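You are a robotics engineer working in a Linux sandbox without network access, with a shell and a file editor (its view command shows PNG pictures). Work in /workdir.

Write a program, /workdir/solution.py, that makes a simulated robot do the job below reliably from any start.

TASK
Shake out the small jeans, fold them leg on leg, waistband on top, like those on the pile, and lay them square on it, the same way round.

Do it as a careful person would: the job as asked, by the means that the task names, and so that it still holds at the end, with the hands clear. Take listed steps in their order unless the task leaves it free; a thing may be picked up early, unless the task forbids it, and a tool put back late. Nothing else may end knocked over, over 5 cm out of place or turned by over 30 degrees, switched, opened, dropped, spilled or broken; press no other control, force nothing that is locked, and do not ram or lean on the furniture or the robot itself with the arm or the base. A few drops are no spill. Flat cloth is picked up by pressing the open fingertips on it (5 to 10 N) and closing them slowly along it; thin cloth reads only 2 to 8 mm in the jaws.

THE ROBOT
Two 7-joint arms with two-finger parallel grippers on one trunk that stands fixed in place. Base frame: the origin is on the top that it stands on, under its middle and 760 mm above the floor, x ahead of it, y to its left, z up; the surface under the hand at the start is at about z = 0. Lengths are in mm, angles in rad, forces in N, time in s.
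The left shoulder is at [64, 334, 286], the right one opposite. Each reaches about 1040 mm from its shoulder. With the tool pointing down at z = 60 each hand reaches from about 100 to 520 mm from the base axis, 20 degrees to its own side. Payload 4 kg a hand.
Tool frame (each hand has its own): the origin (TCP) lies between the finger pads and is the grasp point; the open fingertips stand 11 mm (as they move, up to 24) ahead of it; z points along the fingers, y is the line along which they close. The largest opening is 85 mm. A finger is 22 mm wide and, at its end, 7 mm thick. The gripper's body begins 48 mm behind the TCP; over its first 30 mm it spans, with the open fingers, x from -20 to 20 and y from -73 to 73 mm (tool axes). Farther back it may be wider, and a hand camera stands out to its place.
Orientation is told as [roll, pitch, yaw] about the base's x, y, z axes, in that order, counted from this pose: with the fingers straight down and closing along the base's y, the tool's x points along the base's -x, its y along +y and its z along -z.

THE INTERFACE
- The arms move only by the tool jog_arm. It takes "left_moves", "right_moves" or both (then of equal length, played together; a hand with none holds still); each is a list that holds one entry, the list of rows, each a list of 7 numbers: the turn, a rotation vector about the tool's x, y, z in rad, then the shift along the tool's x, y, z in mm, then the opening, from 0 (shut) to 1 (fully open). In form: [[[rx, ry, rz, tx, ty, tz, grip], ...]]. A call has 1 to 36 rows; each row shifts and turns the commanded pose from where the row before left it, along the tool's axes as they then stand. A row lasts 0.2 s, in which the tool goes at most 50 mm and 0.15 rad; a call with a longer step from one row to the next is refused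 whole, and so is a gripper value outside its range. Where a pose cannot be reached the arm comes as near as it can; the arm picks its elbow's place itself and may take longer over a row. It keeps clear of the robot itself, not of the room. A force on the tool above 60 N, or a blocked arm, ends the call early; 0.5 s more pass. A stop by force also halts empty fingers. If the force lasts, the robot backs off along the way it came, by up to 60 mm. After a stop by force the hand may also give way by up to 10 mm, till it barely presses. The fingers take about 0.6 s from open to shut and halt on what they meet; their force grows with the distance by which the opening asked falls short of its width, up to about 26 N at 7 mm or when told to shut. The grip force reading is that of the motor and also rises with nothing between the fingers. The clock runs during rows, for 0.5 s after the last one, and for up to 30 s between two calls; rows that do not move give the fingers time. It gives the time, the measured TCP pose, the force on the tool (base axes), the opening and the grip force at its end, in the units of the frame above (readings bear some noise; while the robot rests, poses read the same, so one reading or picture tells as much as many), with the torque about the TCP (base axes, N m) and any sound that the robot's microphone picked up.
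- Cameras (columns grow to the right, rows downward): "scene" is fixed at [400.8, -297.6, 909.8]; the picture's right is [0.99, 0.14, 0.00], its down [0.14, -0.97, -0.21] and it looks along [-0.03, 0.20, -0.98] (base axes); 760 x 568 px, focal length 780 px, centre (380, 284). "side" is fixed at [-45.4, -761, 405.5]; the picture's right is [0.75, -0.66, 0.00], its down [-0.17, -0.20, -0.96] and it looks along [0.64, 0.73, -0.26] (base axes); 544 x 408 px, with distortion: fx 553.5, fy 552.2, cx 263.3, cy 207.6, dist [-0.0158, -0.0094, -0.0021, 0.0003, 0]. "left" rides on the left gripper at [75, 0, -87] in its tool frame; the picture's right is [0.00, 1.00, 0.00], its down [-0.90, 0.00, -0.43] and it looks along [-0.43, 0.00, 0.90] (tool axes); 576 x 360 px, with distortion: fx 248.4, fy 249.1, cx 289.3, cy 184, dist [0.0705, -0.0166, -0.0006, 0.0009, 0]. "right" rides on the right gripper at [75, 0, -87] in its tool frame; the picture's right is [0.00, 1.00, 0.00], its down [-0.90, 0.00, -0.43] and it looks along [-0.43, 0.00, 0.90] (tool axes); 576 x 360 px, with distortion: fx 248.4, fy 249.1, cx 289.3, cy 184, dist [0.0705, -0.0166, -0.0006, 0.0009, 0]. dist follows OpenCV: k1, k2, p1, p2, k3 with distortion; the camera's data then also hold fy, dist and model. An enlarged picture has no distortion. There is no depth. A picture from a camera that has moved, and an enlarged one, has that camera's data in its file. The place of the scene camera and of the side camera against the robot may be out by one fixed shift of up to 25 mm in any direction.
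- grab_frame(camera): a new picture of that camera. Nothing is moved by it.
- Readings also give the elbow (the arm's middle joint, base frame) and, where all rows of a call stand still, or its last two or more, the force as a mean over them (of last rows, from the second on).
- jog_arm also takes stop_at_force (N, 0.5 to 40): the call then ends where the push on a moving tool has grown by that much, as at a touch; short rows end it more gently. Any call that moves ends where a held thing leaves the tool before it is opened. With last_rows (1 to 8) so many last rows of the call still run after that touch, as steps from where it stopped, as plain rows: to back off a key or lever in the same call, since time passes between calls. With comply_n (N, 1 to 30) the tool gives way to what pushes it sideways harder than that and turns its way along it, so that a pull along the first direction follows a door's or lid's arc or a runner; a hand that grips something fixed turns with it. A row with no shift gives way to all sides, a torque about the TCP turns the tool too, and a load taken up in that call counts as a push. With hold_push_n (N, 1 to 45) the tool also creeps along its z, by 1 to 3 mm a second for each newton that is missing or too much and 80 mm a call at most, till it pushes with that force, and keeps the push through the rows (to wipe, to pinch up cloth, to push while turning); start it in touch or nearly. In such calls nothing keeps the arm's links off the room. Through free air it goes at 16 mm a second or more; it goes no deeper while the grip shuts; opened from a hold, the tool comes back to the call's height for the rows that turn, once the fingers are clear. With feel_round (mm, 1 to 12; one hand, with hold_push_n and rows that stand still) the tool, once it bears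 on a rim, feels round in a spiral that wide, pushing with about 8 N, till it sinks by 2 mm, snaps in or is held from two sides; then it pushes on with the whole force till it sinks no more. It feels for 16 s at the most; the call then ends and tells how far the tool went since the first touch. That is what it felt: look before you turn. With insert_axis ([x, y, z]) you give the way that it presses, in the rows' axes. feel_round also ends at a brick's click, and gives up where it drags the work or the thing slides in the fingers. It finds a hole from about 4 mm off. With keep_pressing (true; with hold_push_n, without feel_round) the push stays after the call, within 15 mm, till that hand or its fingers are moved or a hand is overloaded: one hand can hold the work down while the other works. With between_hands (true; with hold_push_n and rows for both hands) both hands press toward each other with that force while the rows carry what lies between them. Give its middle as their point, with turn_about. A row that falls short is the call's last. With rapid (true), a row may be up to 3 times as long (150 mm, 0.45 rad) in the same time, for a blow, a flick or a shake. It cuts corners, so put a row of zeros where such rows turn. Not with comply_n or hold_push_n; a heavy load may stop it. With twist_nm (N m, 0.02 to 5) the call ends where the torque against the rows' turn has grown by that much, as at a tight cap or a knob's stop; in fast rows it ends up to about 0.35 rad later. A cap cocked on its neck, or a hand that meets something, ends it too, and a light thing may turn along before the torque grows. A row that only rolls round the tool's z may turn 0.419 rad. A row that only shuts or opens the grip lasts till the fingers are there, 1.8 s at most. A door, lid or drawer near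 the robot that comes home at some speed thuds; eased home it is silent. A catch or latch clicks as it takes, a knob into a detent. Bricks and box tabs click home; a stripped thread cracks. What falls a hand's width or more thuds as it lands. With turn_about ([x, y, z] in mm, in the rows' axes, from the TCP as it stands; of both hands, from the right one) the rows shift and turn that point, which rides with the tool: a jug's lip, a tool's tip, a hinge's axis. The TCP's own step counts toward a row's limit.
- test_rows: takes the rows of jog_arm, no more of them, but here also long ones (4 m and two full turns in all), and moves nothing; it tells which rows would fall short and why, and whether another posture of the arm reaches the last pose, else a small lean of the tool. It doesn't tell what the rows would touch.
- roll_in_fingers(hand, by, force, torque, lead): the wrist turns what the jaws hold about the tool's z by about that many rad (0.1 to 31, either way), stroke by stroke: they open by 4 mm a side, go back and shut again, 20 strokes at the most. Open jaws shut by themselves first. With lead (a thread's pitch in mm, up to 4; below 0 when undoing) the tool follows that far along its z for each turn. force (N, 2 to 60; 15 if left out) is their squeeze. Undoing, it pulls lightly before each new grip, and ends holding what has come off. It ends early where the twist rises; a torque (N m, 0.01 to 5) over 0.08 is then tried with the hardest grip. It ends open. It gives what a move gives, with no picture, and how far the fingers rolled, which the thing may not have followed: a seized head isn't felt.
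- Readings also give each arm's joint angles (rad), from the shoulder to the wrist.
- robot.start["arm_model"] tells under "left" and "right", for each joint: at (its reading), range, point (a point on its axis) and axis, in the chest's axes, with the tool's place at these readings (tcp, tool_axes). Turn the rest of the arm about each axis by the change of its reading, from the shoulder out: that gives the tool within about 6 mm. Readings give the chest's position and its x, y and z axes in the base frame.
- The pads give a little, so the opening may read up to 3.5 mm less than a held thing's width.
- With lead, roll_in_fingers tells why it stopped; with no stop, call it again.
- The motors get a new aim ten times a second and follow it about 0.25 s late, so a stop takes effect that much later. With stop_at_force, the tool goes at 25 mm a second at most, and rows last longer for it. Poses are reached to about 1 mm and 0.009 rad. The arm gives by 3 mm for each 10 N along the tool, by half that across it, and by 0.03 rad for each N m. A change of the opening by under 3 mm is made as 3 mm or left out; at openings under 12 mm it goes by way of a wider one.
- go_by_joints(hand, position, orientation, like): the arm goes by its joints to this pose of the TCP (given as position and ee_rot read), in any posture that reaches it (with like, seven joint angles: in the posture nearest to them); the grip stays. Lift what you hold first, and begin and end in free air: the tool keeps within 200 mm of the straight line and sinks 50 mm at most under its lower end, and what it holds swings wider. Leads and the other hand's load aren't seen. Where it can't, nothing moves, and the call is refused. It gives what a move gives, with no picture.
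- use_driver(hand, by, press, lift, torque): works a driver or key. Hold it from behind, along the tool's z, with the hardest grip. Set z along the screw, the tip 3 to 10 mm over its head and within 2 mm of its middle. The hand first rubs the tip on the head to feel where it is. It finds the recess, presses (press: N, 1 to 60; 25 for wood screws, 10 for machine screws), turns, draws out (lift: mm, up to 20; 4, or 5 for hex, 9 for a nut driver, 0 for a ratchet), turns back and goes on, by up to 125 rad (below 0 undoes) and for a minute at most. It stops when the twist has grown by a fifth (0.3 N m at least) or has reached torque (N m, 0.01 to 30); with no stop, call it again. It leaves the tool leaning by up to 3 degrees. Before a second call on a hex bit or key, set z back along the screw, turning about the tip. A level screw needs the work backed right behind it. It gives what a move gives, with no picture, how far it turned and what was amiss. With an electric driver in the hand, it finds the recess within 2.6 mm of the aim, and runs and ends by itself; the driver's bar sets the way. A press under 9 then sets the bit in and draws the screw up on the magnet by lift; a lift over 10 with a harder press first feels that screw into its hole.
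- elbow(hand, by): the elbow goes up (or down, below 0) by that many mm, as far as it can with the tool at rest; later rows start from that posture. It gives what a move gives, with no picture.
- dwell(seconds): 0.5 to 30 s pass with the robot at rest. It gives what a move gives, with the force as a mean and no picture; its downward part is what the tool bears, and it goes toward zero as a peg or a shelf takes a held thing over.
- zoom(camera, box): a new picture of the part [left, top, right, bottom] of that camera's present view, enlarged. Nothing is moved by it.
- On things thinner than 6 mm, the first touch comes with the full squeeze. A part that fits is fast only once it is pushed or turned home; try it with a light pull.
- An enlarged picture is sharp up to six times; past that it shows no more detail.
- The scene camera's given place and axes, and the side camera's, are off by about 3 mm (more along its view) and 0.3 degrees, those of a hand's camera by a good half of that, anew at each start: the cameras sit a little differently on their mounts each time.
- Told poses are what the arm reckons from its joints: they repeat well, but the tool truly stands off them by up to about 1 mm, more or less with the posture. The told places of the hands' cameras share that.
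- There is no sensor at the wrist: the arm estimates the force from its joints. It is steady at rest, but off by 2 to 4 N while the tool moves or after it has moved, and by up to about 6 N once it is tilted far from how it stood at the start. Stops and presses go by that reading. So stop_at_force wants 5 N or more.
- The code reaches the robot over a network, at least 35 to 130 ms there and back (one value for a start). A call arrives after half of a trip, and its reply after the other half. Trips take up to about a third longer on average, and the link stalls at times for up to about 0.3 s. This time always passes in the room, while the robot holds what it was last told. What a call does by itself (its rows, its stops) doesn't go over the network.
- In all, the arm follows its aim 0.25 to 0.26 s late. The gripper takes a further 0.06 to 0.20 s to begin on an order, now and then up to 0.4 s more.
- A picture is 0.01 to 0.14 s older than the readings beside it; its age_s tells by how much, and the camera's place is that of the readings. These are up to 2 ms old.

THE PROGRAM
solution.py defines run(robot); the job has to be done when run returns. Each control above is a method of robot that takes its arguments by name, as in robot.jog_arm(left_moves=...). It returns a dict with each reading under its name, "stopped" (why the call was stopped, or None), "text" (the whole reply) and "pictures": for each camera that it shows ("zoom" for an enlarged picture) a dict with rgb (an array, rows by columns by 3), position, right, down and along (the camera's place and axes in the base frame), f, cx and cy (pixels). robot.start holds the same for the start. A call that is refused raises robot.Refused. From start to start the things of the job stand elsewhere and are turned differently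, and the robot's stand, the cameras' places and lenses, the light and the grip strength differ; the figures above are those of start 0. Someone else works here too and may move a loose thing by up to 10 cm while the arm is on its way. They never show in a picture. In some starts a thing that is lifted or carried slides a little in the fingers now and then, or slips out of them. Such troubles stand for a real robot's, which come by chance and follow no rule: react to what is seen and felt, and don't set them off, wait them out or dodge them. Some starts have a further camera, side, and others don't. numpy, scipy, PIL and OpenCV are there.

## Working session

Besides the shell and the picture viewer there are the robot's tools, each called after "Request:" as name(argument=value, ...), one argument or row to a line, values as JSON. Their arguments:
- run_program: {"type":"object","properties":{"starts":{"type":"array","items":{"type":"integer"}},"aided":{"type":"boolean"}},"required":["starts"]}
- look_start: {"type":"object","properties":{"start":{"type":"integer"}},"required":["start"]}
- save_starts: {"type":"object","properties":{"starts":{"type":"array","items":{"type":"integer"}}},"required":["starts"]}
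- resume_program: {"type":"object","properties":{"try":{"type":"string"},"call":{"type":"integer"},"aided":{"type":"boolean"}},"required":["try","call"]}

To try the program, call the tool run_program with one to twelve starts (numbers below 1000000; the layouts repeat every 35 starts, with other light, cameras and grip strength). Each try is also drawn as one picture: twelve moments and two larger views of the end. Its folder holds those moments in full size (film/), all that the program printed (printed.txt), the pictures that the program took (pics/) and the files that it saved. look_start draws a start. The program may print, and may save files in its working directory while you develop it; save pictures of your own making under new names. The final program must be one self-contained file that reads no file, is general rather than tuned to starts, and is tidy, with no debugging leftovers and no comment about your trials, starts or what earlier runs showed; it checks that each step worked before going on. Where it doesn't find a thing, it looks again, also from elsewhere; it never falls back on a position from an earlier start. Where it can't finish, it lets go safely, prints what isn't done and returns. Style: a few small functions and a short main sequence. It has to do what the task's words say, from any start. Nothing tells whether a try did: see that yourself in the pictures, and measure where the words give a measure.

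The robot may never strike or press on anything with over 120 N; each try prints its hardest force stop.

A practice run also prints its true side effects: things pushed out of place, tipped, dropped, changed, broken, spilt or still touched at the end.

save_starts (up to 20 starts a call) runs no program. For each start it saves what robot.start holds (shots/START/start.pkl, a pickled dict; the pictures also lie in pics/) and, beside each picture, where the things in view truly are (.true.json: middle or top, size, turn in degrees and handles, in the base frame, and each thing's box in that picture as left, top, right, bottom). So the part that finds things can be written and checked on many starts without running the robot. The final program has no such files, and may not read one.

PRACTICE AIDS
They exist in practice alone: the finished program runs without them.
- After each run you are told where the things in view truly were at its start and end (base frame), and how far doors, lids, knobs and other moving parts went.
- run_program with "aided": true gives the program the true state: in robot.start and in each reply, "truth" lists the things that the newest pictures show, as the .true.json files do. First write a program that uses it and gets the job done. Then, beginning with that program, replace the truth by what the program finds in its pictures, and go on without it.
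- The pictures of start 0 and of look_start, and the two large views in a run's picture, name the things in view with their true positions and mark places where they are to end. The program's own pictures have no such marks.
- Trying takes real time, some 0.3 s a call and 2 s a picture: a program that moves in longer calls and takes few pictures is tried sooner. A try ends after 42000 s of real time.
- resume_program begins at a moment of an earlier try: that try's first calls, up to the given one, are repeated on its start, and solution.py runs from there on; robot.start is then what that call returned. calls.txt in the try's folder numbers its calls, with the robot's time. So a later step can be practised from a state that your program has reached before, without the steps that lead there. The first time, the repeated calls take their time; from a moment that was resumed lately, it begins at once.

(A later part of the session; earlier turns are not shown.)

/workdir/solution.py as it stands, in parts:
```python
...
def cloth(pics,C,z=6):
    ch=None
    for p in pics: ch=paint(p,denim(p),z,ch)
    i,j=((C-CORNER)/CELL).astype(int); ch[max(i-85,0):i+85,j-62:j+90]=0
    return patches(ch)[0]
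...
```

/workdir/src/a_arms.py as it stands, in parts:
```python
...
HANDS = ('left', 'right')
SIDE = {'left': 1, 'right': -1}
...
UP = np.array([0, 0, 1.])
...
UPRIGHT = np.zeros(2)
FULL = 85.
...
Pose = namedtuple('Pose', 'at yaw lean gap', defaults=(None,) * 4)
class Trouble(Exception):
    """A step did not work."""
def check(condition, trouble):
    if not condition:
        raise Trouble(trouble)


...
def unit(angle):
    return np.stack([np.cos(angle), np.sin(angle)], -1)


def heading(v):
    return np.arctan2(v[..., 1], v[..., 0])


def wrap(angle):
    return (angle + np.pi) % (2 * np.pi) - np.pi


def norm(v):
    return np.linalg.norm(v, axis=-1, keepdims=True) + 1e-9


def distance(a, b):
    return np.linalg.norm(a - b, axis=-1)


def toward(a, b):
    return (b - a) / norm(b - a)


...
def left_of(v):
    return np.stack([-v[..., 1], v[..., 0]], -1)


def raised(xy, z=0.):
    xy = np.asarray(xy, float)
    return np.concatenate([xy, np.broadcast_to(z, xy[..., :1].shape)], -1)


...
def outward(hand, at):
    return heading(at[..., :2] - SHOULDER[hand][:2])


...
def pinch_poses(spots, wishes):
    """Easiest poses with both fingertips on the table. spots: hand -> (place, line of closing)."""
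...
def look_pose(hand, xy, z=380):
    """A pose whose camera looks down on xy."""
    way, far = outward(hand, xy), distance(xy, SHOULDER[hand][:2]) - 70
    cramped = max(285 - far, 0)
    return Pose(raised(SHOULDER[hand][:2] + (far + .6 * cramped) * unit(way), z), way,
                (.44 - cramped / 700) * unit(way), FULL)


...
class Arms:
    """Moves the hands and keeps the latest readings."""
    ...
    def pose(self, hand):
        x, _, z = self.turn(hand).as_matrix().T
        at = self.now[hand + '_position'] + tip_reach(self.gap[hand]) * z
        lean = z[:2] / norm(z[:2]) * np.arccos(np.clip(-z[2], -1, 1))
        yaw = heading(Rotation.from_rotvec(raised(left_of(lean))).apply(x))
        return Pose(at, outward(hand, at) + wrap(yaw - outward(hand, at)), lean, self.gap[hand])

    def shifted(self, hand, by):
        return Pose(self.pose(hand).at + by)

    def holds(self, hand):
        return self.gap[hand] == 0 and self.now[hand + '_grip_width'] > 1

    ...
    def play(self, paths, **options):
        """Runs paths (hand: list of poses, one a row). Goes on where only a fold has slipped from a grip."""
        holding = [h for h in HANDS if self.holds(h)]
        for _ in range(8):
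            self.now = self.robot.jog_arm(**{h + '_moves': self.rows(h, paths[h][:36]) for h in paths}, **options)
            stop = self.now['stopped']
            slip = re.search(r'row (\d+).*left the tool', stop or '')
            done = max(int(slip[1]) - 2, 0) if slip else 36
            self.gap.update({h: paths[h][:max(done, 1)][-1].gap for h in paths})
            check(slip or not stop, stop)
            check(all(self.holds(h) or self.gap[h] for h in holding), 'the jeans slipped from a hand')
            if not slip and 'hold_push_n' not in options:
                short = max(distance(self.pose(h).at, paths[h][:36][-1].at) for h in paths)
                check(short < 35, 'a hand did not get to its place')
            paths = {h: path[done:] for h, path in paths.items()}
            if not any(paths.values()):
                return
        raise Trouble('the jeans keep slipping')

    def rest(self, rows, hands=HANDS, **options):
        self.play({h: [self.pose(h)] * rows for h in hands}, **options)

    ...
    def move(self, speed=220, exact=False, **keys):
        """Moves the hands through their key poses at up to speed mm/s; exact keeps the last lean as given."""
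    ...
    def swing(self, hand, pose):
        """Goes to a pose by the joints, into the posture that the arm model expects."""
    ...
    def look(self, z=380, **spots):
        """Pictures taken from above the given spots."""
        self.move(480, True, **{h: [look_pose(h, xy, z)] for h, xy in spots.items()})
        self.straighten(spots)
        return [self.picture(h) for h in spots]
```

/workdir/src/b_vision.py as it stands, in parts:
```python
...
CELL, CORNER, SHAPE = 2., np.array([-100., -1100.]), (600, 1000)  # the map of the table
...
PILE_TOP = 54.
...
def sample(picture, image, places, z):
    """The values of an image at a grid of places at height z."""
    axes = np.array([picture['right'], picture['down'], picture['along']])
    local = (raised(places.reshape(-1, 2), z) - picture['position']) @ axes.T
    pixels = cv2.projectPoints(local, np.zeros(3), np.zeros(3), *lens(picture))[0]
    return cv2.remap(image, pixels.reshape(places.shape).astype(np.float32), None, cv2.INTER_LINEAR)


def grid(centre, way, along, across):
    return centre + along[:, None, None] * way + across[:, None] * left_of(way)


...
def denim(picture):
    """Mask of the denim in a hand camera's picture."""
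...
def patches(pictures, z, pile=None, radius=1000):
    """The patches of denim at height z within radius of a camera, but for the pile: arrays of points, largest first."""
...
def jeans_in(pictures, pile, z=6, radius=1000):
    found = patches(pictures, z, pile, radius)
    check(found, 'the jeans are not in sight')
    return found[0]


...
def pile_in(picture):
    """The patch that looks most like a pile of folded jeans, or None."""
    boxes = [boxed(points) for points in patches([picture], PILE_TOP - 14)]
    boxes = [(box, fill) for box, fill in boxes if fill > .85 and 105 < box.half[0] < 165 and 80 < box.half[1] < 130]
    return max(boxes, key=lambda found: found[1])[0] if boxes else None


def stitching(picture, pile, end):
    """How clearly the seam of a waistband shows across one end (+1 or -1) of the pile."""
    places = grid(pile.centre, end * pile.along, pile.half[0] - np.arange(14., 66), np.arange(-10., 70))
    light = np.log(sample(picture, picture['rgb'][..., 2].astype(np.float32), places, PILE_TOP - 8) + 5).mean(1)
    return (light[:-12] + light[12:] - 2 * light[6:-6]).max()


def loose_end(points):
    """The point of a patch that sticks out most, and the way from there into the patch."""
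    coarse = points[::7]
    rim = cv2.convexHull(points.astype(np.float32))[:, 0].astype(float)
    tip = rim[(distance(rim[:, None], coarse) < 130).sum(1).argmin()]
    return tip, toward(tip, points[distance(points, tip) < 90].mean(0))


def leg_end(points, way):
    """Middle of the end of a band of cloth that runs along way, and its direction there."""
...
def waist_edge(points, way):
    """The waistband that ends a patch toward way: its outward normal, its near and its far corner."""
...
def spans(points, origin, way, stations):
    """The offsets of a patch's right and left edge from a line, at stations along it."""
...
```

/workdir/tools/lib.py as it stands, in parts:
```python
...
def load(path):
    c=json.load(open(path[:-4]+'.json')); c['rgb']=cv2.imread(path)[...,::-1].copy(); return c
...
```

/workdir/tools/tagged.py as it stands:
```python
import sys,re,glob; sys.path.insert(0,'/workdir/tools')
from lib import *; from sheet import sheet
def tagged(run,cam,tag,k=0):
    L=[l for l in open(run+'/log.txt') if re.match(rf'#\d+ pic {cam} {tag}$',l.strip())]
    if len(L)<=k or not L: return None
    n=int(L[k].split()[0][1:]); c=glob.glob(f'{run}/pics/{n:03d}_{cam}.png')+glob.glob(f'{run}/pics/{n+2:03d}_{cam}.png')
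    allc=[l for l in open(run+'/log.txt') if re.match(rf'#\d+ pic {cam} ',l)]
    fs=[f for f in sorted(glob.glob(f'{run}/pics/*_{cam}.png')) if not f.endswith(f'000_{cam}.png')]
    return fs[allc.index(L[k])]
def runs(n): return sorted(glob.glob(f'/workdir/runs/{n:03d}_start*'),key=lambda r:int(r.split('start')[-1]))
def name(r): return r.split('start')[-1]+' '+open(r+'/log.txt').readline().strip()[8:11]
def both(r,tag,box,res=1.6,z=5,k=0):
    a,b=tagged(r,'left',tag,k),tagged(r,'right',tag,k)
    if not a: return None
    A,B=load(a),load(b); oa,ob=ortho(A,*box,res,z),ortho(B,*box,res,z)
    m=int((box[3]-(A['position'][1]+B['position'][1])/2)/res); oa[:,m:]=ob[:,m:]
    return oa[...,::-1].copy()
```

```bash
cd /workdir; cat > src/c_task.py <<'EOF'
# ---------------------------------------------------------------- handling cloth

PUSH = 7
ATTEMPTS = 6
HEM_SPREAD = 135
WAIST_EDGE = 25
DEEP_GRIP = (64, 42)
WIPE_HEIGHT = 84
CLOSE = {'hold_push_n': PUSH}


def touch(arms, spots, gap, wishes=None, z=4):
    """Presses open fingertips on the cloth. spots: hand -> (place, line of closing)."""
    poses = pinch_poses(spots, wishes or {})
    arms.move(480, True, **{h: [p._replace(at=raised(p.at, z + 100), gap=gap)] for h, p in poses.items()})
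    arms.move(240, True, **{h: [Pose(raised(p.at, z + 2 + 11 * np.sin(norm(p.lean))))] for h, p in poses.items()})
    arms.rest(4, spots, hold_push_n=PUSH)


def pinch(arms, edges, gap, inset, one_sided=False, wishes=None, z=4):
    """Pinches cloth by its edges (hand -> point, way into the cloth). One-sided, the inner finger keeps its place."""
    touch(arms, {h: (at + inset * way, way) for h, (at, way) in edges.items()}, gap, wishes, z)
    gaps = np.r_[np.linspace(gap, 0, int(np.ceil(gap / 7)) + 1)[1:], 0, 0]
    shifts = one_sided * (gap - np.maximum(gaps, 6)) / 2
    arms.play({h: [arms.pose(h)._replace(at=arms.pose(h).at + shift * raised(way), gap=g) for g, shift in zip(gaps, shifts)]
               for h, (_, way) in edges.items()}, **CLOSE)


def release(arms, ways, gap=45, wipe=None):
    """Opens the hands and draws them off along their ways (hand -> level vector), after a level wipe if one is given."""
    arms.play({h: [arms.pose(h)._replace(gap=gap)] for h in ways})
    if wipe is not None:
        arms.move(120, **{h: [arms.shifted(h, wipe)] for h in ways})
    arms.move(240, **{h: [arms.shifted(h, raised(way, 100))] for h, way in ways.items()})


def take(arms, find, *grip, **how):
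    """Pinches the edges that find() gives and lifts them a little; looks and pinches again after a miss."""
    for _ in range(3):
        edges = find()
        pinch(arms, edges, *grip, **how)
        if all(map(arms.holds, edges)):
            try:
                return arms.move(240, **{h: [arms.shifted(h, 40 * UP)] for h in edges})
            except Trouble as trouble:
                print('Pinching again:', trouble)
        release(arms, {h: UPRIGHT for h in edges})
    raise Trouble('the fingers do not catch the cloth')


def put_down(arms, pile):
    """Lays whatever hangs from the hands on the free part of the table, and lets go."""
    holding = [h for h in HANDS if arms.holds(h) and arms.pose(h).at[2] > 100]
    y = max(pile.centre[1] - 620, -420)
    keys = {h: [look_pose(h, np.array([400, y + 400 * SIDE[h]]))] for h in HANDS if not arms.holds(h)}
    for hand in holding:
        x = 420 + 120 * SIDE[hand] * (len(holding) - 1)
        keys[hand] = [Pose((x, y + 150, max(arms.pose(hand).at[2], 300)), 0., UPRIGHT), Pose((x, y, 50))]
    try:
        if holding:
            arms.move(240, **keys)
    finally:
        release(arms, {h: UPRIGHT for h in HANDS})


# ---------------------------------------------------------------- looking

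def find_pile(arms, spots):
    """Looks for the pile from the given spots in turn, then closely from above it."""
    for spot in spots:
        picture, = arms.look(480, left=np.array(spot))
        pile = pile_in(picture)
        if pile:
            picture, = arms.look(left=pile.centre + 30 * X)
            pile = pile_in(picture)
        if pile:
            turned = stitching(picture, pile, 1) > 2 * max(stitching(picture, pile, -1), .04)
            return pile._replace(along=-pile.along) if turned else pile
    raise Trouble('the pile is not in sight')


def lane(pile):
    """The x of the line beside the pile along which the jeans are laid out."""
    return min(pile.centre[0] + 115, 400)


def scan(arms, pile, z=6):
    """The jeans as both hands see them along the lane."""
    x, y = lane(pile) + 50, pile.centre[1]
    return jeans_in(arms.look(left=np.array([x, y - 270]), right=np.array([x, y - 660])), pile, z)


def find_loose_end(arms, pile):
    points = scan(arms, pile, 15)
    tip, way = loose_end(points)
    across = left_of(unit(outward('right', tip)))
    return {'right': (tip + 25 * way, across)}


def find_tail(arms, pile, spot):
    end, way = leg_end(jeans_in(arms.look(left=spot), pile), Y)
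    check(end[1] > arms.pose('right').at[1] + 120, 'no leg trails on the table')
    return {'left': (end, -way)}


def find_waist(arms, pile):
    normal, near, far = waist_edge(scan(arms, pile), Y)
    check(205 < distance(near, far) < 275, 'the waistband does not lie open')
    inward = 38 * toward(near, far)
    return {'right': (near + inward, -normal), 'left': (far - inward, -normal)}


def find_fold(arms, pile):
    """For each hand, a point on the outer seam of the near leg and its match on the far leg."""
    points = scan(arms, pile)
    normal, near, far = waist_edge(points, -Y)
    middle, across = (near + far) / 2, left_of(-normal)
    waist, hip, grip = spans(points, middle, -normal, (30, 200, WAIST_EDGE))
    check(675 < ((middle - points) @ normal).max() < 760 and 235 < np.ptp(waist) < 290 and np.ptp(hip) > 315
          and len(points) * CELL ** 2 > 172000, 'the jeans do not lie flat and open')
    goal, start = middle - WAIST_EDGE * normal + grip[:, None] * across
    far_hem, near_hem = (points[np.argmax(points @ (side * across - normal))] for side in (-1, 1))
    hem = near_hem + 25 * toward(near_hem, start)
    return {'right': (start, goal), 'left': (hem, goal + (distance(start, hem) - 3) * toward(goal, far_hem))}


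def find_strip(arms, pile):
    """Waist end and hem end of the jeans folded leg on leg, and how far their widest part lies left of that line."""
    points = scan(arms, pile, 10)
    waist, hem = (leg_end(points, way)[0] for way in (-Y, Y))
    edges = spans(points, waist, toward(waist, hem), np.arange(40, distance(waist, hem) - 40, 30))
    check(670 < distance(waist, hem) < 770 and np.ptp(edges) < 215, 'the legs do not lie on each other')
    return waist, hem, (edges.min() + edges.max()) / 2


# ---------------------------------------------------------------- the steps

def hold_by_hems(arms, pile):
    """Lifts the jeans by one end and trails them, so that the other hand can take the leg that hung lowest."""
    take(arms, lambda: find_loose_end(arms, pile), 60, 0, z=8)
    y = min(-420, pile.centre[1] - 560)
    spot = np.array([450, y + 300])
    for height in (1065, 765):
        top = np.array([410, y + 480, height])
        way = outward('right', top)
        arms.move(400, right=[arms.shifted('right', 160 * UP * (height > 1000)), Pose(top, way, 1.9 * unit(way))],
                  left=[Pose(), look_pose('left', np.array([420, 330]))])
        arms.rest(3, ['right'])
        arms.move(200, right=[Pose(top - (0, 130, 50)), Pose(top - (0, 480, 210), 0., 1.42 * unit(-.7))],
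                  left=[Pose(), look_pose('left', spot)])
        try:
            return take(arms, lambda: find_tail(arms, pile, spot), 50, 35)
        except Trouble as trouble:
            check(arms.holds('right'), trouble)
    raise Trouble('no leg trails on the table')


def hang(arms, x, half, y, z):
    """Lifts the jeans with both hands side by side."""
    keys = {}
    for hand in HANDS:
        now = arms.pose(hand)
        keys[hand] = [Pose(now.at + 100 * UP * (now.at[2] < 200)),
                      Pose((x + half * SIDE[hand], y, z), np.pi * np.round(now.yaw / np.pi), UPRIGHT)]
    arms.move(350, **keys)


def shake(arms):
    arms.play({h: [arms.pose(h)._replace(at=arms.pose(h).at - (0, y, 0)) for y in (90, 90, 0, 0) * 3] for h in HANDS},
              rapid=True)


def lay(arms, path, wipe=None):
    """Lays what both hands hold along a path of y and z, and lets go."""
    leans = np.linspace(1.1, .2, len(path))
    keys = {h: [Pose((arms.pose(h).at[0], y, z), None, lean * Y * (h == 'right')) for (y, z), lean in zip(path, leans)]
            for h in HANDS}
    arms.move(240, **{h: keys[h][:1] for h in HANDS})
    arms.rest(5)
    arms.move(220, **{h: keys[h][1:] for h in HANDS})
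    release(arms, {h: -20 * Y for h in HANDS}, wipe=wipe)


def open_waist(arms, pile):
    """Lays the jeans out by their hems, which leaves the waistband open beside the pile."""
    start, end = pile.centre[1] - 105, max(pile.centre[1] - 770, -480)
    hang(arms, lane(pile) - 30, HEM_SPREAD, max(start - 200, 60), 730)
    lay(arms, [(start, 720), (start - 120, 625), (end + 50, max(50, 750 - start + end)), (end, 14)])


def shake_out(arms, pile):
    """Shakes the jeans by the waistband and lays them flat with the legs toward the pile."""
    take(arms, lambda: find_waist(arms, pile), 50, 35)
    goal = pile.centre[1] - 795
    end = max(goal, -500)
    hang(arms, lane(pile), distance(*(arms.pose(h).at for h in HANDS)) / 2 - 2, 120, 745)
    shake(arms)
    lay(arms, [(end + 735, 735), (end + 680, 665), (end + 560, 605), (end + 60, 62), (end, 12)], wipe=raised(-45 * Y))
    if end > goal + 15:
        arms.move(480, left=[look_pose('left', np.array([lane(pile), end + 300]))])
        touch(arms, {'right': (np.array([lane(pile), end - 5]), X)}, FULL)
        now = arms.pose('right')
        steps = np.linspace(0, goal - end, int((end - goal) / 20) + 2)[1:]
        arms.play({'right': [now._replace(at=now.at + (0, y, 0)) for y in steps]}, hold_push_n=PUSH)
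        arms.move(240, right=[arms.shifted('right', 100 * UP)])


def fold_legs(arms, pile):
    """Turns the near leg over onto the far one."""
    ends = {}

    def edges():
        ends.update(find_fold(arms, pile))
        return {h: (start, toward(start, goal)) for h, (start, goal) in ends.items()}

    take(arms, edges, 44, 5, True)
    keys = {}
    for hand, (start, goal) in ends.items():
        way, start = toward(start, goal), arms.pose(hand).at[:2]
        reach = distance(start, goal) / 2
        keys[hand] = [Pose(raised(start + .7 * reach * way, .8 * reach - 10)),
                      Pose(raised(goal - (20 + .7 * reach) * way, .8 * reach + 5), None, -.8 * way),
                      Pose(raised(goal - 20 * way, 27))]
    arms.move(160, **keys)
    release(arms, {h: 63 * toward(*ends[h]) for h in HANDS})


def lift_strip(arms, pile):
    """Takes the folded jeans by both ends, through all layers. Returns their length and sideways bulge."""
    gap, inset = DEEP_GRIP
    for _ in range(3):
        waist, hem, bulge = find_strip(arms, pile)
        way = toward(waist, hem)
        pinch(arms, {'right': (waist, way), 'left': (hem, -way)}, gap, inset, True, {'right': .44 * X}, 8)
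        back = {h: [arms.shifted(h, 15 * UP)] for h in HANDS}
        if all(map(arms.holds, HANDS)):
            arms.move(240, **{h: [arms.shifted(h, raised(-SIDE[h] * 150 * way, 200))] for h in HANDS})
            if not any(denim_at(arms.picture(h), end - SIDE[h] * 50 * way) for h, end in zip(HANDS, (hem, waist))):
                return way, distance(waist, hem), bulge
            arms.move(200, **back)
        release(arms, {h: SIDE[h] * 20 * way for h in HANDS})
        gap, inset = gap + 8, inset + 4
    raise Trouble('the fingers do not catch both legs')


def stack(arms, pile, way, length, bulge):
    """Lowers the middle of the strip onto the pile, then folds the hems in and the waistband over them."""
    def on_pile(x, y, z):
        return raised(pile.centre + x * pile.along + y * left_of(pile.along), PILE_TOP + z)

    def sag(slack):
        return 48 * np.arcsinh(slack / 48), np.hypot(slack, 48) - 48

    held = DEEP_GRIP[1] + DEEP_GRIP[0] / 2
    (waist_x, waist_z), (hem_x, hem_z) = sag(368 - held), sag(length - 378 - held)
    spots = {'right': (12 + waist_x, bulge - 8, waist_z), 'left': (12 - hem_x, bulge + 22, hem_z)}
    turn, middle = wrap(heading(pile.along) - heading(-way)), sum(arms.pose(h).at[:2] for h in HANDS) / 2
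    keys = {}
    for hand, (x, y, z) in spots.items():
        now = arms.pose(hand)
        lean = (.44 * left_of(pile.along)) if hand == 'right' else UPRIGHT
        keys[hand] = [Pose(raised(middle - x * way, z + 115)),
                      Pose(raised((middle + pile.centre) / 2 + x * unit(heading(-way) + turn / 2), z + 115), now.yaw + turn / 2),
                      Pose(on_pile(x, y, z + 37), now.yaw + turn, lean)]
    arms.move(240, **keys)
    arms.rest(5)
    (waist_x, waist_y, waist_z), (hem_x, hem_y, hem_z) = spots.values()
    arms.move(120, right=[Pose(on_pile(waist_x, waist_y, waist_z)), Pose(on_pile(170, waist_y, waist_z - 55))],
              left=[Pose(on_pile(hem_x, hem_y, hem_z)), Pose(on_pile(hem_x, hem_y, hem_z - 65))])
    arms.move(140, left=[Pose(on_pile(length - 652 - held, hem_y + 10, 26))])
    release(arms, {'left': 10 * pile.along}, 24, raised(45 * pile.along))
    arms.move(400, left=[look_pose('left', pile.centre + 130 * pile.along + 230 * left_of(pile.along), 460)])
    arms.move(140, right=[Pose(on_pile(100, waist_y, waist_z - 50)), Pose(on_pile(held - 122, -24, 40), None, -.4 * pile.along)])
    release(arms, {'right': -10 * pile.along}, 24, on_pile(-112, -24, WIPE_HEIGHT - PILE_TOP) - arms.pose('right').at)


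def overhang(arms, pile):
    """How far anything sticks out over the edges that the pile had."""
    picture, _ = arms.look(left=pile.centre + 30 * X, right=np.array([350, -250]))
    found = patches([picture], PILE_TOP + 5)
    check(found, 'the pile is not in sight')
    points = min(found, key=lambda patch: distance(patch.mean(0), pile.centre)) - pile.centre
    return (np.abs(points @ np.array([pile.along, left_of(pile.along)]).T) - pile.half).max()


def attempt(arms, pile):
    hold_by_hems(arms, pile)
    open_waist(arms, pile)
    shake_out(arms, pile)
    fold_legs(arms, pile)
    arms.move(480, right=[look_pose('right', np.array([lane(pile), pile.centre[1] - 660]))])
    pile = pile_in(arms.look(left=pile.centre + 30 * X)[0]) or pile
    stack(arms, pile, *lift_strip(arms, pile))
    print('The jeans lie on the pile and stick out by %.0f mm.' % overhang(arms, pile))


def run(robot):
    arms = Arms(robot)
    for hand in HANDS:
        arms.swing(hand, look_pose(hand, np.array([400, 300 * SIDE[hand]]), 480))
    pile = find_pile(arms, [(400, 300), (450, 50), (400, 550)])
    for _ in range(ATTEMPTS):
        try:
            return attempt(arms, pile)
        except (Trouble, robot.Refused) as trouble:
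            print('Starting again:', trouble)
            put_down(arms, pile)
    print('Not done: the jeans are not folded and stacked.')
EOF
cat >> src/b_vision.py <<'EOF'
def denim_at(picture, place):
    """Whether denim lies on the table round a place."""
    steps = np.arange(-20., 21, 4)
    return sample(picture, denim(picture), grid(place, X, steps, steps), 4).mean() > .4


EOF
cat > src/d_dev.py <<'EOF'


# ---------------------------------------------------------------- development shim
import sys, os, time, traceback
LOG = None
def log(*a):
    s = ' '.join(str(np.round(x, 1).tolist() if isinstance(x, (np.ndarray, float)) else x) for x in a).replace(', ', ',')
    if LOG: LOG(s)
    else: open('log.txt', 'a').write(s + '\n')
_print = print
def print(*a):
    _print(*a); log('>>>', *a)
def variant(name):
    for i in range(1000):
        try: os.mkdir(f'/workdir/var/{name}_{i}'); return i
        except FileExistsError: pass
class TimeUp(BaseException): pass
SKIP = {'play', '<listcomp>', '<dictcomp>', '<genexpr>', '<lambda>', 'call', 'run', 'real_run', 'attempt', 'wrapped', 'picture', 'look', 'edges', '<module>', 'extra', 'take'}
def where():
    f, names = sys._getframe(1), []
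    while f:
        if f.f_globals is globals() and f.f_code.co_name not in SKIP: names.append(f.f_code.co_name)
        f = f.f_back
    return '.'.join(names[::-1])
class Spy:
    def __init__(s, robot):
        s.r = robot; s.start = robot.start; s.Refused = robot.Refused; s.n = 0; s.t0 = time.time(); s.arms = None
    def __getattr__(s, name):
        def call(tag=None, **kw):
            try: r = getattr(s.r, name)(**kw)
            except s.Refused as e: log('REFUSED', name, where(), str(e)[:200]); raise
            s.n += 1
            if name in ('grab_frame', 'zoom'):
                log(f"#{s.n} pic {kw['camera'] if name != 'zoom' else 'zoom'} {tag or where()}")
                for t in r.get('truth') or []:
                    if 'blue' in t['name'] and t != getattr(s, 'last', None):
                        s.last = t; log('    T', str({k: v for k, v in t.items() if k not in ('name', 'corners', 'box')}).replace('.0,', ',').replace('.0]', ']'))
                return r
            a = s.arms; old, a.now = a.now, r
            log(f"#{s.n} [{r['time_s']:.1f}/{time.time()-s.t0:.0f}] {where()} s{getattr(a,'strain',0):.0f}", *[f"{h[0]}:{np.round(a.pose(h).at).astype(int).tolist()} w{r[h+'_grip_width']} F{np.round(r[h+'_wrist_force']).astype(int).tolist()} L{np.round(np.degrees(a.pose(h).lean)).astype(int).tolist()} q{np.round(r[h+'_joint angles'],1).tolist()}" for h in HANDS], (r['stopped'] or '')[:90], *[f'!!{k}:{v}' for k, v in r.items() if 'reach' in k or 'sound' in k or 'hear' in k])
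            a.now, a.strain = old, 0
            return r
        return call
def extra(arms, tag, *cams):
    for c in cams:
        if c in arms.robot.start['pictures']: arms.robot.grab_frame(tag=tag, camera=c)
def watch(name, before=(), after=(), show=False):
    f = globals()[name]
    def wrapped(*a, **k):
        if before: extra(a[0], 'pre ' + where() + '.' + name, *before)
        out = f(*a, **k)
        if show: log('   =', name, re.sub(r'array|np.float64|\s+', '', re.sub(r'(\.\d\d)\d+', r'\1', repr(out))))
        if after: extra(a[0], 'post ' + where() + '.' + name, *after)
        return out
    globals()[name] = wrapped
for n in 'pile_in loose_end leg_end waist_edge find_fold find_strip denim_at'.split(): watch(n, show=True)
watch('release', before=('scene', 'side'))
watch('shake', after=('side',))
watch('put_down', before=('scene', 'side'))
watch('overhang', after=('scene', 'side', 'right'))
_init = Arms.__init__
def init(self, robot): _init(self, robot); robot.arms = self
Arms.__init__ = init
_attempt = attempt
def attempt(arms, pile):
    if time.time() - arms.robot.t0 > REAL_CAP: raise TimeUp
    return _attempt(arms, pile)
real_run = run
def run(robot):
    v = variant(BATCH) % 12; log('variant', v, vary(v))
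    try: real_run(Spy(robot))
    except TimeUp: print('time up')
    except Exception: print(traceback.format_exc()[-900:])
EOF
cat > src/e_vary.py <<'EOF'
BATCH, REAL_CAP = 'b10', 4500
def vary(v):
    d = dict(HEM_SPREAD=(135, 175)[v % 2], WAIST_EDGE=(25, 70)[v // 2 % 2], DEEP_GRIP=[(64, 42), (70, 25), (80, 35)][v % 3],
             WIPE_HEIGHT=(82, 90)[v // 6])
    globals().update(d); return d
EOF
cat > tools/build.sh <<'EOF'
#!/bin/bash
cd /workdir/src
if [ "$1" = final ]; then cat a_arms.py b_vision.py c_task.py > ../solution.py; else cat a_arms.py b_vision.py c_task.py d_dev.py e_vary.py > ../solution.py; fi
wc -l ../solution.py
EOF
chmod +x tools/build.sh; tools/build.sh
cat > tools/dry.py <<'EOF'
import sys,glob,json,time,copy; sys.path.insert(0,'/workdir/tools')
from tagged import *; from mock import Mock
n=int(sys.argv[1]); verbose=len(sys.argv)>2
G={'__name__':'sol'}; exec(open('/workdir/solution.py').read(),G)
def pile(s):
    th=[t for f in glob.glob(f'/workdir/shots/{s}/pics/000_*.true.json') for t in json.load(open(f))['things']]
    return np.array([t for t in th if 'folded' in t['name'] and t['centre'][2]>25][0]['centre'][:2])
C=pile(n); R='/workdir/runs/009_start13'; shift=C-pile(13)
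class M(Mock):
    def grab_frame(s,camera):
        w=G['where']()
        if camera in('scene','side'): return {}
        tag='heap'
        for k,t in(('find_tail','tail'),('find_waist','open'),('find_fold','flat'),('find_strip','strip')):
            if k in w: tag=t
        if tag=='tail': camera='left'
        p=load(tagged(R,camera,tag)); p['position']=(np.array(p['position'])+[*shift,0]).tolist()
        return {'pictures':{camera:p}}
m=M(n); m.r['stopped']=None
def LOG(s):
    st=re.search(r' s(\d+) l:',s)
    if verbose and ' pic ' not in s or s.startswith('>>>') or (st and int(st[1])>12) or 'swing' in s and 'look' in s: print(s[:260])
G['LOG']=LOG; G['variant']=lambda name:n; G['_print']=lambda *a:None; G['ATTEMPTS']=1
G['denim_at']=lambda *a:False
def tail(arms,pile,spot):
    arms.look(left=spot); return {'left':(spot+[0,-30],np.array([0,-1.]))}
G['find_tail']=tail
print('====',n,C); t0=time.time(); G['run'](m); print(m.bad[:8],round(m.t),round(time.time()-t0))
EOF
python3 tools/dry.py 13 v
```

```text
868 ../solution.py
==== 13 [325. 414.]
variant 1 {'HEM_SPREAD': 175,'WAIST_EDGE': 25,'DEEP_GRIP': (70,25),'WIPE_HEIGHT': 82}
#1 [3.0/0] swing s0 l:[338,305,480] w85.3 F[0,0,0] L[24,-2] q[0.1,-0.4,0.0,1.6,-0.0,1.5,0.0] r:[418,-191,336] w85.3 F[0,0,0] L[0,0] q[-0.3,0.3,-0.8,1.5,0.2,1.4,2.6] 
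#2 [6.0/0] swing s0 l:[338,305,480] w85.3 F[0,0,0] L[24,-2] q[0.1,-0.4,0.0,1.6,-0.0,1.5,0.0] r:[338,-305,480] w85.3 F[0,0,0] L[24,2] q[0.1,-0.4,0.0,1.6,-0.0,1.5,0.0] 
#3 [6.8/0] find_pile.move s0 l:[338,305,480] w85.0 F[0,0,0] L[24,-2] q[0.1,-0.4,0.0,1.6,-0.0,1.5,0.0] r:[338,-305,480] w85.3 F[0,0,0] L[24,2] q[0.1,-0.4,0.0,1.6,-0.0,1.5,0.0] 
   = pile_in Pile(centre=([324.,415.]),along=([1.00e+00,-1.22e-16]),half=([130.,97.]))
#5 [7.7/0] find_pile.move s0 l:[315,404,380] w85.0 F[0,0,0] L[20,6] q[-0.1,-0.4,0.1,2.0,0.1,1.2,-0.1] r:[338,-305,480] w85.3 F[0,0,0] L[24,2] q[0.1,-0.4,0.0,1.6,-0.0,1.5,0.0] 
   = pile_in Pile(centre=([324.,415.]),along=([1.00e+00,-1.22e-16]),half=([130.,97.]))
#7 [8.8/0] hold_by_hems.find_loose_end.scan.move s0 l:[387,175,380] w85.0 F[0,0,0] L[23,-11] q[0.2,-0.2,-0.2,1.9,-0.1,1.0,0.1] r:[382,-260,380] w85.0 F[0,0,0] L[25,5] q[0.1,-0.3,-0.0,1.9,-0.0,1.1,0.0] 
   = loose_end (([542.,-210.]),([-0.11,0.99]))
#10 [10.2/0] hold_by_hems.pinch.touch.move s0 l:[387,175,380] w85.0 F[0,0,0] L[23,-11] q[0.2,-0.2,-0.2,1.9,-0.1,1.0,0.1] r:[539,-185,116] w60.0 F[0,0,0] L[0,0] q[0.2,0.6,-0.1,1.6,0.1,0.9,-0.1] 
#11 [11.3/0] hold_by_hems.pinch.touch.move s0 l:[387,175,380] w85.0 F[0,0,0] L[23,-11] q[0.2,-0.2,-0.2,1.9,-0.1,1.0,0.1] r:[539,-185,10] w60.0 F[0,0,0] L[0,0] q[0.3,0.8,-0.1,1.7,0.1,0.7,-0.1] 
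#12 [12.7/0] hold_by_hems.pinch.touch.rest s0 l:[387,175,380] w85.0 F[0,0,0] L[23,-11] q[0.2,-0.2,-0.2,1.9,-0.1,1.0,0.1] r:[539,-185,10] w60.0 F[0,0,0] L[0,0] q[0.3,0.8,-0.0,1.7,0.1,0.7,-0.1] 
#13 [15.4/0] hold_by_hems.pinch s0 l:[387,175,380] w85.0 F[0,0,0] L[23,-11] q[0.2,-0.2,-0.2,1.9,-0.1,1.0,0.1] r:[539,-185,15] w4 F[0,0,0] L[0,0] q[0.3,0.8,-0.0,1.7,0.0,0.7,-0.1] 
#14 [16.2/0] hold_by_hems.move s0 l:[387,175,380] w85.0 F[0,0,0] L[23,-11] q[0.2,-0.2,-0.2,1.9,-0.1,1.0,0.1] r:[539,-185,50] w4 F[0,0,0] L[0,0] q[0.3,0.7,-0.0,1.6,0.0,0.8,-0.1] 
#15 [19.6/0] hold_by_hems.move s1 l:[350,330,380] w85.0 F[0,0,0] L[25,-2] q[0.1,-0.4,0.1,2.0,0.0,1.1,-0.0] r:[410,60,1065] w4 F[0,0,0] L[73,82] q[0.4,0.1,-0.5,0.6,0.1,0.6,-0.0] 
#16 [20.7/0] hold_by_hems.rest s0 l:[350,330,380] w85.0 F[0,0,0] L[25,-2] q[0.1,-0.4,0.1,2.0,0.0,1.1,-0.0] r:[410,60,1065] w4 F[0,0,0] L[73,82] q[0.5,0.0,-0.4,0.6,0.1,0.6,-0.0] 
#17 [25.4/0] hold_by_hems.move s7 l:[404,-67,380] w85.0 F[0,0,0] L[19,-15] q[0.7,0.2,-0.2,1.4,0.2,1.1,-0.1] r:[410,-420,855] w4 F[0,0,0] L[61,-43] q[-0.4,-0.2,-0.5,0.9,0.7,1.4,0.1] 
#18 [26.2/0] hold_by_hems.move s1 l:[404,-67,380] w85.0 F[0,0,0] L[17,-19] q[0.7,0.2,-0.2,1.5,0.1,1.0,-0.0] r:[410,-420,855] w4 F[0,0,0] L[61,-43] q[-0.4,-0.2,-0.5,0.9,0.7,1.4,0.1] 
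#20 [27.6/1] hold_by_hems.pinch.touch.move s1 l:[450,-185,114] w50.0 F[0,0,0] L[0,0] q[0.9,1.0,0.0,0.9,-0.0,1.3,-0.9] r:[410,-420,855] w4 F[0,0,0] L[61,-43] q[-0.4,-0.2,-0.5,0.9,0.7,1.4,0.1] 
#21 [28.7/1] hold_by_hems.pinch.touch.move s1 l:[450,-185,6] w50.0 F[0,0,0] L[0,0] q[0.9,1.1,0.0,1.0,-0.0,1.1,-0.9] r:[410,-420,855] w4 F[0,0,0] L[61,-43] q[-0.4,-0.2,-0.5,0.9,0.7,1.4,0.1] 
#22 [30.1/1] hold_by_hems.pinch.touch.rest s0 l:[450,-185,6] w50.0 F[0,0,0] L[0,0] q[0.9,1.1,0.0,1.0,-0.0,1.1,-0.9] r:[410,-420,855] w4 F[0,0,0] L[61,-43] q[-0.4,-0.2,-0.5,0.9,0.7,1.4,0.1] 
#23 [32.6/1] hold_by_hems.pinch s0 l:[450,-185,9] w4 F[0,0,0] L[0,0] q[0.9,1.1,0.0,1.0,-0.0,1.1,-0.9] r:[410,-420,855] w4 F[0,0,0] L[61,-43] q[-0.4,-0.2,-0.5,0.9,0.7,1.4,0.1] 
#24 [33.4/1] hold_by_hems.move s1 l:[450,-185,46] w4 F[0,0,0] L[0,0] q[0.9,1.0,0.0,1.0,-0.0,1.2,-0.9] r:[410,-420,855] w4 F[0,0,0] L[61,-43] q[-0.4,-0.2,-0.5,0.9,0.7,1.4,0.1] 
#25 [37.3/1] open_waist.hang.move s21 l:[545,110,730] w4 F[0,0,0] L[46,-24] q[0.4,0.1,0.0,0.6,-0.1,1.5,-0.4] r:[195,110,730] w4 F[0,0,0] L[26,42] q[-0.8,-0.2,-1.7,0.6,-0.2,1.7,-1.1] 
#26 [38.9/1] open_waist.lay.move s0 l:[545,310,720] w4 F[0,0,0] L[46,-20] q[-0.2,0.1,0.2,0.6,-0.6,1.7,0.1] r:[195,310,720] w4 F[0,0,0] L[15,59] q[-1.3,-0.5,-1.4,0.6,-1.3,1.5,-1.0] 
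#27 [40.4/1] open_waist.lay.rest s0 l:[545,310,720] w4 F[0,0,0] L[46,-20] q[-0.3,0.1,0.1,0.6,-0.6,1.7,0.1] r:[195,310,720] w4 F[0,0,0] L[15,59] q[-1.4,-0.7,-0.9,0.6,-1.8,1.6,-1.0] 
#28 [45.5/1] open_waist.lay.move s1 l:[545,-355,14] w4 F[0,0,0] L[15,-20] q[1.0,1.3,0.0,0.6,0.0,0.8,-1.0] r:[195,-355,14] w4 F[0,0,0] L[-14,28] q[-0.9,0.7,-0.2,2.4,-0.1,0.6,0.8] 
#31 [46.3/1] open_waist.lay.release s0 l:[545,-356,12] w45.0 F[0,0,0] L[15,-20] q[1.0,1.3,0.0,0.6,0.0,0.8,-1.0] r:[195,-354,12] w45.0 F[0,0,0] L[-14,28] q[-0.9,0.7,-0.2,2.4,-0.2,0.5,0.8] 
#32 [47.4/1] open_waist.lay.release.move s0 l:[545,-375,114] w45.0 F[0,0,0] L[18,-24] q[1.0,1.1,0.0,0.6,0.0,0.8,-1.0] r:[195,-375,114] w45.0 F[0,0,0] L[-14,28] q[-0.9,0.4,-0.2,2.3,-0.2,1.0,0.8] 
#33 [49.4/1] shake_out.find_waist.scan.move s0 l:[391,173,370] w85.0 F[0,0,0] L[23,-11] q[0.5,-0.2,0.1,1.9,0.0,1.0,-0.0] r:[386,-259,370] w85.0 F[0,0,0] L[25,5] q[-0.6,-0.3,-0.5,1.9,-0.3,1.1,0.4] 
#34 [52.4/1] shake_out.find_waist.scan.straighten.swing s0 l:[387,175,380] w85.0 F[0,0,0] L[23,-11] q[0.5,-0.2,0.1,1.9,0.0,1.0,-0.0] r:[382,-260,380] w85.0 F[0,0,0] L[25,5] q[0.2,-0.3,-0.0,1.9,-0.0,1.1,0.0] 
   = waist_edge (([-0.30,0.95]),([232.,184.]),([474.,270.]))
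#37 [54.1/2] shake_out.pinch.touch.move s0 l:[449,224,114] w50.0 F[0,0,0] L[0,0] q[0.4,0.5,0.2,1.9,-0.1,0.8,-0.5] r:[279,163,114] w50.0 F[0,0,0] L[0,0] q[0.9,0.8,-0.4,1.4,0.3,1.0,-1.1] 
#38 [55.3/2] shake_out.pinch.touch.move s0 l:[449,224,6] w50.0 F[0,0,0] L[0,0] q[0.3,0.7,0.1,2.0,-0.1,0.5,-0.5] r:[279,163,6] w50.0 F[0,0,0] L[0,0] q[1.0,0.9,-0.3,1.5,0.3,0.8,-1.1] 
#39 [56.6/2] shake_out.pinch.touch.rest s0 l:[449,224,6] w50.0 F[0,0,0] L[0,0] q[0.3,0.7,0.1,2.0,-0.1,0.5,-0.5] r:[279,163,6] w50.0 F[0,0,0] L[0,0] q[1.0,0.9,-0.2,1.5,0.2,0.8,-1.0] 
#40 [59.2/2] shake_out.pinch s0 l:[449,224,9] w4 F[0,0,0] L[0,0] q[0.3,0.7,0.0,2.0,-0.1,0.5,-0.5] r:[279,163,9] w4 F[0,0,0] L[0,0] q[1.1,0.9,-0.1,1.5,0.1,0.8,-0.9] 
#41 [59.9/2] shake_out.move s0 l:[449,224,46] w4 F[0,0,0] L[0,0] q[0.3,0.6,0.1,2.0,-0.1,0.6,-0.5] r:[279,163,46] w4 F[0,0,0] L[0,0] q[1.1,0.8,-0.1,1.5,0.1,0.9,-0.9] 
#42 [62.7/2] shake_out.hang.move s2 l:[488,120,745] w4 F[0,0,0] L[46,-22] q[0.4,0.1,-0.0,0.6,0.0,1.6,-0.5] r:[312,120,745] w4 F[0,0,0] L[26,47] q[1.1,0.1,0.0,0.6,-0.0,1.5,-1.1] 
#43 [65.6/2] shake_out.shake s0 l:[488,120,745] w4 F[0,0,0] L[46,-22] q[0.3,0.1,-0.1,0.6,0.0,1.6,-0.5] r:[312,120,745] w4 F[0,0,0] L[26,47] q[0.9,0.1,-0.2,0.6,0.1,1.5,-1.1] 
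#45 [67.4/2] shake_out.lay.move s1 l:[488,355,735] w4 F[0,0,0] L[46,-16] q[-0.3,0.1,0.3,0.6,-0.7,1.8,0.2] r:[312,355,735] w4 F[0,0,0] L[22,67] q[1.1,0.4,-0.1,0.6,0.0,0.9,-1.2] 
#46 [68.9/2] shake_out.lay.rest s0 l:[488,355,735] w4 F[0,0,0] L[46,-16] q[-0.4,0.1,0.1,0.6,-0.7,1.8,0.2] r:[312,355,735] w4 F[0,0,0] L[22,67] q[1.2,0.4,-0.1,0.6,-0.0,0.9,-1.2] 
#47 [74.5/2] shake_out.lay.move s0 l:[489,-380,12] w4 F[0,0,0] L[12,-20] q[1.0,1.3,-0.0,0.6,0.0,0.9,-1.0] r:[312,-380,12] w4 F[0,0,0] L[1,22] q[-0.4,0.6,0.2,2.3,-0.9,0.6,1.5] 
#50 [75.2/2] shake_out.lay.release s0 l:[489,-381,10] w45.0 F[0,0,0] L[12,-20] q[1.0,1.3,-0.0,0.6,0.0,0.9,-1.0] r:[312,-379,10] w45.0 F[0,0,0] L[1,22] q[-0.5,0.6,0.2,2.3,-0.9,0.6,1.5] 
#51 [76.4/2] shake_out.lay.release.move s1 l:[488,-425,12] w45.0 F[0,0,0] L[16,-26] q[1.1,1.3,0.0,0.6,0.0,0.7,-1.1] r:[311,-425,12] w45.0 F[0,0,0] L[1,22] q[-0.6,0.6,0.2,2.3,-0.7,0.6,1.4] 
#52 [77.5/2] shake_out.lay.release.move s0 l:[488,-445,112] w45.0 F[0,0,0] L[18,-31] q[1.1,1.2,0.0,0.6,0.0,0.7,-1.1] r:[311,-445,112] w45.0 F[0,0,0] L[1,22] q[-0.5,0.4,0.3,2.1,-0.5,1.0,1.2] 
#53 [79.7/2] fold_legs.find_fold.scan.move s0 l:[391,173,370] w85.0 F[0,0,0] L[23,-11] q[0.6,-0.2,0.1,1.9,0.0,1.0,-0.0] r:[386,-259,370] w85.0 F[0,0,0] L[25,5] q[-0.3,-0.3,-0.3,1.9,-0.2,1.1,0.2] 
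   = waist_edge (([-0.06,-0.99]),([266.,-458.]),([528.,-464.]))
   = find_fold {'right':(([255.71,-426.05]),([523.94,-444.81])),'left':(([282.94,219.02]),([499.18,197.36]))}
#56 [81.9/3] fold_legs.pinch.touch.move s0 l:[288,215,114] w44.0 F[0,0,0] L[2,18] q[0.7,0.3,-0.1,2.2,0.4,0.8,0.6] r:[260,-430,114] w44.0 F[0,0,0] L[1,18] q[-0.7,0.3,0.2,2.3,-0.4,0.8,-0.5] 
#57 [82.8/3] fold_legs.pinch.touch.move s0 l:[288,219,9] w44.0 F[0,0,0] L[2,18] q[0.8,0.6,0.0,2.3,0.5,0.5,0.4] r:[261,-426,9] w44.0 F[0,0,0] L[1,18] q[-0.8,0.6,0.0,2.4,-0.6,0.4,-0.2] 
#58 [84.2/3] fold_legs.pinch.touch.rest s0 l:[288,219,9] w44.0 F[0,0,0] L[2,18] q[0.8,0.6,0.0,2.3,0.5,0.5,0.4] r:[261,-426,9] w44.0 F[0,0,0] L[1,18] q[-0.8,0.6,0.0,2.4,-0.6,0.4,-0.2] 
#59 [86.5/3] fold_legs.pinch s0 l:[307,216,11] w4 F[0,0,0] L[2,18] q[0.7,0.6,0.0,2.3,0.5,0.5,0.4] r:[280,-428,11] w4 F[0,0,0] L[1,18] q[-0.7,0.6,0.0,2.4,-0.6,0.5,-0.3] 
#60 [87.2/3] fold_legs.move s0 l:[307,217,49] w4 F[0,0,0] L[2,18] q[0.7,0.5,-0.0,2.3,0.5,0.6,0.5] r:[280,-428,49] w4 F[0,0,0] L[1,18] q[-0.7,0.5,0.1,2.3,-0.5,0.6,-0.4] 
#61 [89.8/3] fold_legs.move s0 l:[479,199,27] w4 F[0,0,0] L[-30,9] q[0.3,1.0,-0.1,1.2,0.1,1.5,1.3] r:[504,-443,27] w4 F[0,0,0] L[-31,8] q[-0.2,1.1,0.1,1.1,-0.1,1.5,-1.3] 
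#64 [90.5/3] fold_legs.release s0 l:[478,200,25] w45.0 F[0,0,0] L[-30,9] q[0.3,1.0,-0.1,1.2,0.1,1.5,1.3] r:[503,-443,25] w45.0 F[0,0,0] L[-31,8] q[-0.2,1.1,0.1,1.1,-0.1,1.5,-1.3] 
#65 [91.7/3] fold_legs.release.move s0 l:[542,193,127] w45.0 F[0,0,0] L[-30,9] q[0.3,1.1,-0.1,0.8,0.0,1.9,1.4] r:[567,-448,127] w45.0 F[0,0,0] L[-28,7] q[-0.2,1.1,0.1,0.7,-0.1,1.9,-1.4] 
#66 [93.9/3] move s0 l:[542,193,127] w45.0 F[0,0,0] L[-30,9] q[0.3,1.1,-0.1,0.8,0.0,1.9,1.4] r:[336,-260,369] w85.0 F[0,0,0] L[7,6] q[-0.2,-0.2,-0.3,1.8,-0.2,1.4,0.2] 
#67 [96.0/3] move s0 l:[319,405,370] w85.0 F[0,0,0] L[20,6] q[0.1,-0.4,0.2,2.0,0.2,1.2,-0.2] r:[335,-261,380] w85.0 F[0,0,0] L[7,6] q[-0.2,-0.2,-0.3,1.8,-0.2,1.4,0.2] 
   = pile_in Pile(centre=([324.,415.]),along=([1.00e+00,-1.22e-16]),half=([130.,97.]))
#69 [97.2/3] lift_strip.find_strip.scan.move s0 l:[387,175,380] w85.0 F[0,0,0] L[23,-11] q[0.4,-0.2,-0.0,1.9,-0.0,1.0,0.0] r:[382,-260,380] w85.0 F[0,0,0] L[25,5] q[-0.1,-0.3,-0.2,1.9,-0.1,1.1,0.2] 
   = leg_end (([463.27,-476.37]),([-0.02,-0.99]))
   = leg_end (([446.98,247.43]),([-0.10,0.99]))
   = find_strip (([463.27,-476.37]),([446.98,247.43]),(-9.03))
#72 [98.5/3] lift_strip.pinch.touch.move s0 l:[448,222,113] w70.0 F[0,0,0] L[0,0] q[0.3,0.5,0.1,1.9,-0.1,0.8,-0.2] r:[462,-451,113] w70.0 F[0,0,0] L[3,0] q[-0.3,0.5,0.1,1.9,-0.1,0.7,0.4] 
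#73 [99.7/3] lift_strip.pinch.touch.move s0 l:[448,222,10] w70.0 F[0,0,0] L[0,0] q[0.3,0.7,0.0,2.0,-0.1,0.5,-0.2] r:[463,-451,11] w70.0 F[0,0,0] L[3,0] q[-0.3,0.7,0.0,2.0,-0.1,0.4,0.4] 
#74 [101.0/3] lift_strip.pinch.touch.rest s0 l:[448,222,10] w70.0 F[0,0,0] L[0,0] q[0.3,0.7,0.0,2.0,-0.1,0.5,-0.2] r:[463,-451,11] w70.0 F[0,0,0] L[3,0] q[-0.3,0.7,0.0,2.0,-0.1,0.4,0.4] 
#75 [104.0/3] lift_strip.pinch s0 l:[448,190,18] w4 F[0,0,0] L[0,0] q[0.4,0.7,0.0,2.0,-0.0,0.5,-0.3] r:[462,-419,18] w4 F[0,0,0] L[3,0] q[-0.2,0.6,0.0,2.0,-0.1,0.4,0.3] 
#76 [105.7/3] lift_strip.move s0 l:[452,40,210] w4 F[0,0,0] L[0,0] q[0.7,0.5,0.0,1.5,-0.0,1.2,-0.6] r:[459,-269,211] w4 F[0,0,0] L[3,0] q[0.2,0.3,0.0,1.8,-0.0,1.0,-0.1] 
#79 [109.9/3] stack.move s1 l:[217,428,333] w4 F[0,0,0] L[0,0] q[0.1,-0.4,0.4,2.0,0.1,1.5,-1.3] r:[459,398,355] w4 F[0,0,0] L[14,37] q[1.0,0.8,-0.2,0.6,0.0,1.0,0.5] 
#80 [111.4/3] stack.rest s0 l:[217,428,333] w4 F[0,0,0] L[0,0] q[-0.0,-0.3,0.3,2.0,0.1,1.5,-1.2] r:[459,398,355] w4 F[0,0,0] L[14,37] q[1.0,0.8,-0.1,0.6,-0.0,1.0,0.5] 
#81 [113.0/3] stack.move s0 l:[217,428,231] w4 F[0,0,0] L[0,0] q[-0.2,-0.3,0.3,2.2,0.1,1.2,-1.2] r:[494,398,263] w4 F[0,0,0] L[14,37] q[0.9,0.9,-0.1,0.8,-0.1,0.8,0.6] 
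#82 [114.9/3] stack.move s0 l:[336,438,80] w4 F[0,0,0] L[0,0] q[-0.3,0.3,0.1,2.3,-0.1,0.5,-1.1] r:[494,398,263] w4 F[0,0,0] L[14,37] q[0.9,0.9,-0.1,0.8,-0.1,0.8,0.6] 
#85 [115.7/3] stack.release s0 l:[336,438,80] w24.0 F[0,0,0] L[0,0] q[-0.3,0.3,0.1,2.3,-0.1,0.5,-1.1] r:[494,398,263] w4 F[0,0,0] L[14,37] q[0.9,0.9,-0.1,0.8,-0.1,0.8,0.6] 
#86 [116.6/3] stack.release.move s0 l:[381,438,80] w24.0 F[0,0,0] L[1,-1] q[-0.3,0.4,0.1,2.2,-0.1,0.6,-1.1] r:[494,398,263] w4 F[0,0,0] L[14,37] q[0.9,0.9,-0.1,0.8,-0.1,0.8,0.6] 
#87 [117.8/3] stack.release.move s0 l:[391,438,180] w24.0 F[0,0,0] L[3,-2] q[-0.3,0.2,0.1,2.0,-0.1,0.9,-1.2] r:[494,398,263] w4 F[0,0,0] L[14,37] q[0.9,0.9,-0.1,0.8,-0.1,0.8,0.6] 
#88 [119.3/3] stack.move s0 l:[402,603,447] w85.0 F[0,0,0] L[11,7] q[-0.6,0.1,0.1,1.2,-0.0,1.6,0.0] r:[494,398,263] w4 F[0,0,0] L[14,37] q[0.9,0.9,-0.1,0.8,-0.1,0.8,0.6] 
#89 [122.3/3] stack.move s0 l:[399,601,460] w85.0 F[0,0,0] L[11,7] q[-0.6,0.1,0.1,1.2,-0.0,1.6,0.0] r:[262,391,94] w4 F[0,0,0] L[-2,21] q[1.2,1.0,-0.0,1.0,-0.2,0.9,0.4] 
#92 [123.0/3] stack.release s0 l:[399,601,460] w85.0 F[0,0,0] L[11,7] q[-0.6,0.1,0.1,1.2,-0.0,1.6,0.0] r:[262,391,94] w24.0 F[0,0,0] L[-2,21] q[1.2,1.0,-0.0,1.0,-0.2,0.9,0.4] 
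#93 [124.2/3] stack.release.move s0 l:[399,601,460] w85.0 F[0,0,0] L[11,7] q[-0.6,0.1,0.1,1.2,-0.0,1.6,0.0] r:[212,391,82] w24.0 F[0,0,0] L[-2,21] q[1.3,0.9,-0.0,1.1,-0.2,0.8,0.4] 
#94 [125.3/3] stack.release.move s0 l:[399,601,460] w85.0 F[0,0,0] L[11,7] q[-0.6,0.1,0.1,1.2,-0.0,1.6,0.0] r:[202,391,182] w24.0 F[0,0,0] L[-4,20] q[1.3,0.9,-0.0,0.9,-0.2,1.1,0.3] 
#95 [127.5/3] overhang.move s0 l:[315,404,380] w85.0 F[0,0,0] L[20,6] q[-0.5,-0.4,-0.1,2.0,-0.1,1.2,0.1] r:[318,-259,368] w85.0 F[0,0,0] L[20,6] q[1.0,-0.5,0.4,2.0,0.3,1.3,-0.4] 
#96 [130.5/3] overhang.straighten.swing s0 l:[315,404,380] w85.0 F[0,0,0] L[20,6] q[-0.5,-0.4,-0.1,2.0,-0.1,1.2,0.1] r:[314,-260,380] w85.0 F[0,0,0] L[20,6] q[0.3,-0.4,-0.0,2.0,-0.0,1.2,0.0] 
>>> The jeans lie on the pile and stick out by -2 mm.
[] 130 4
```

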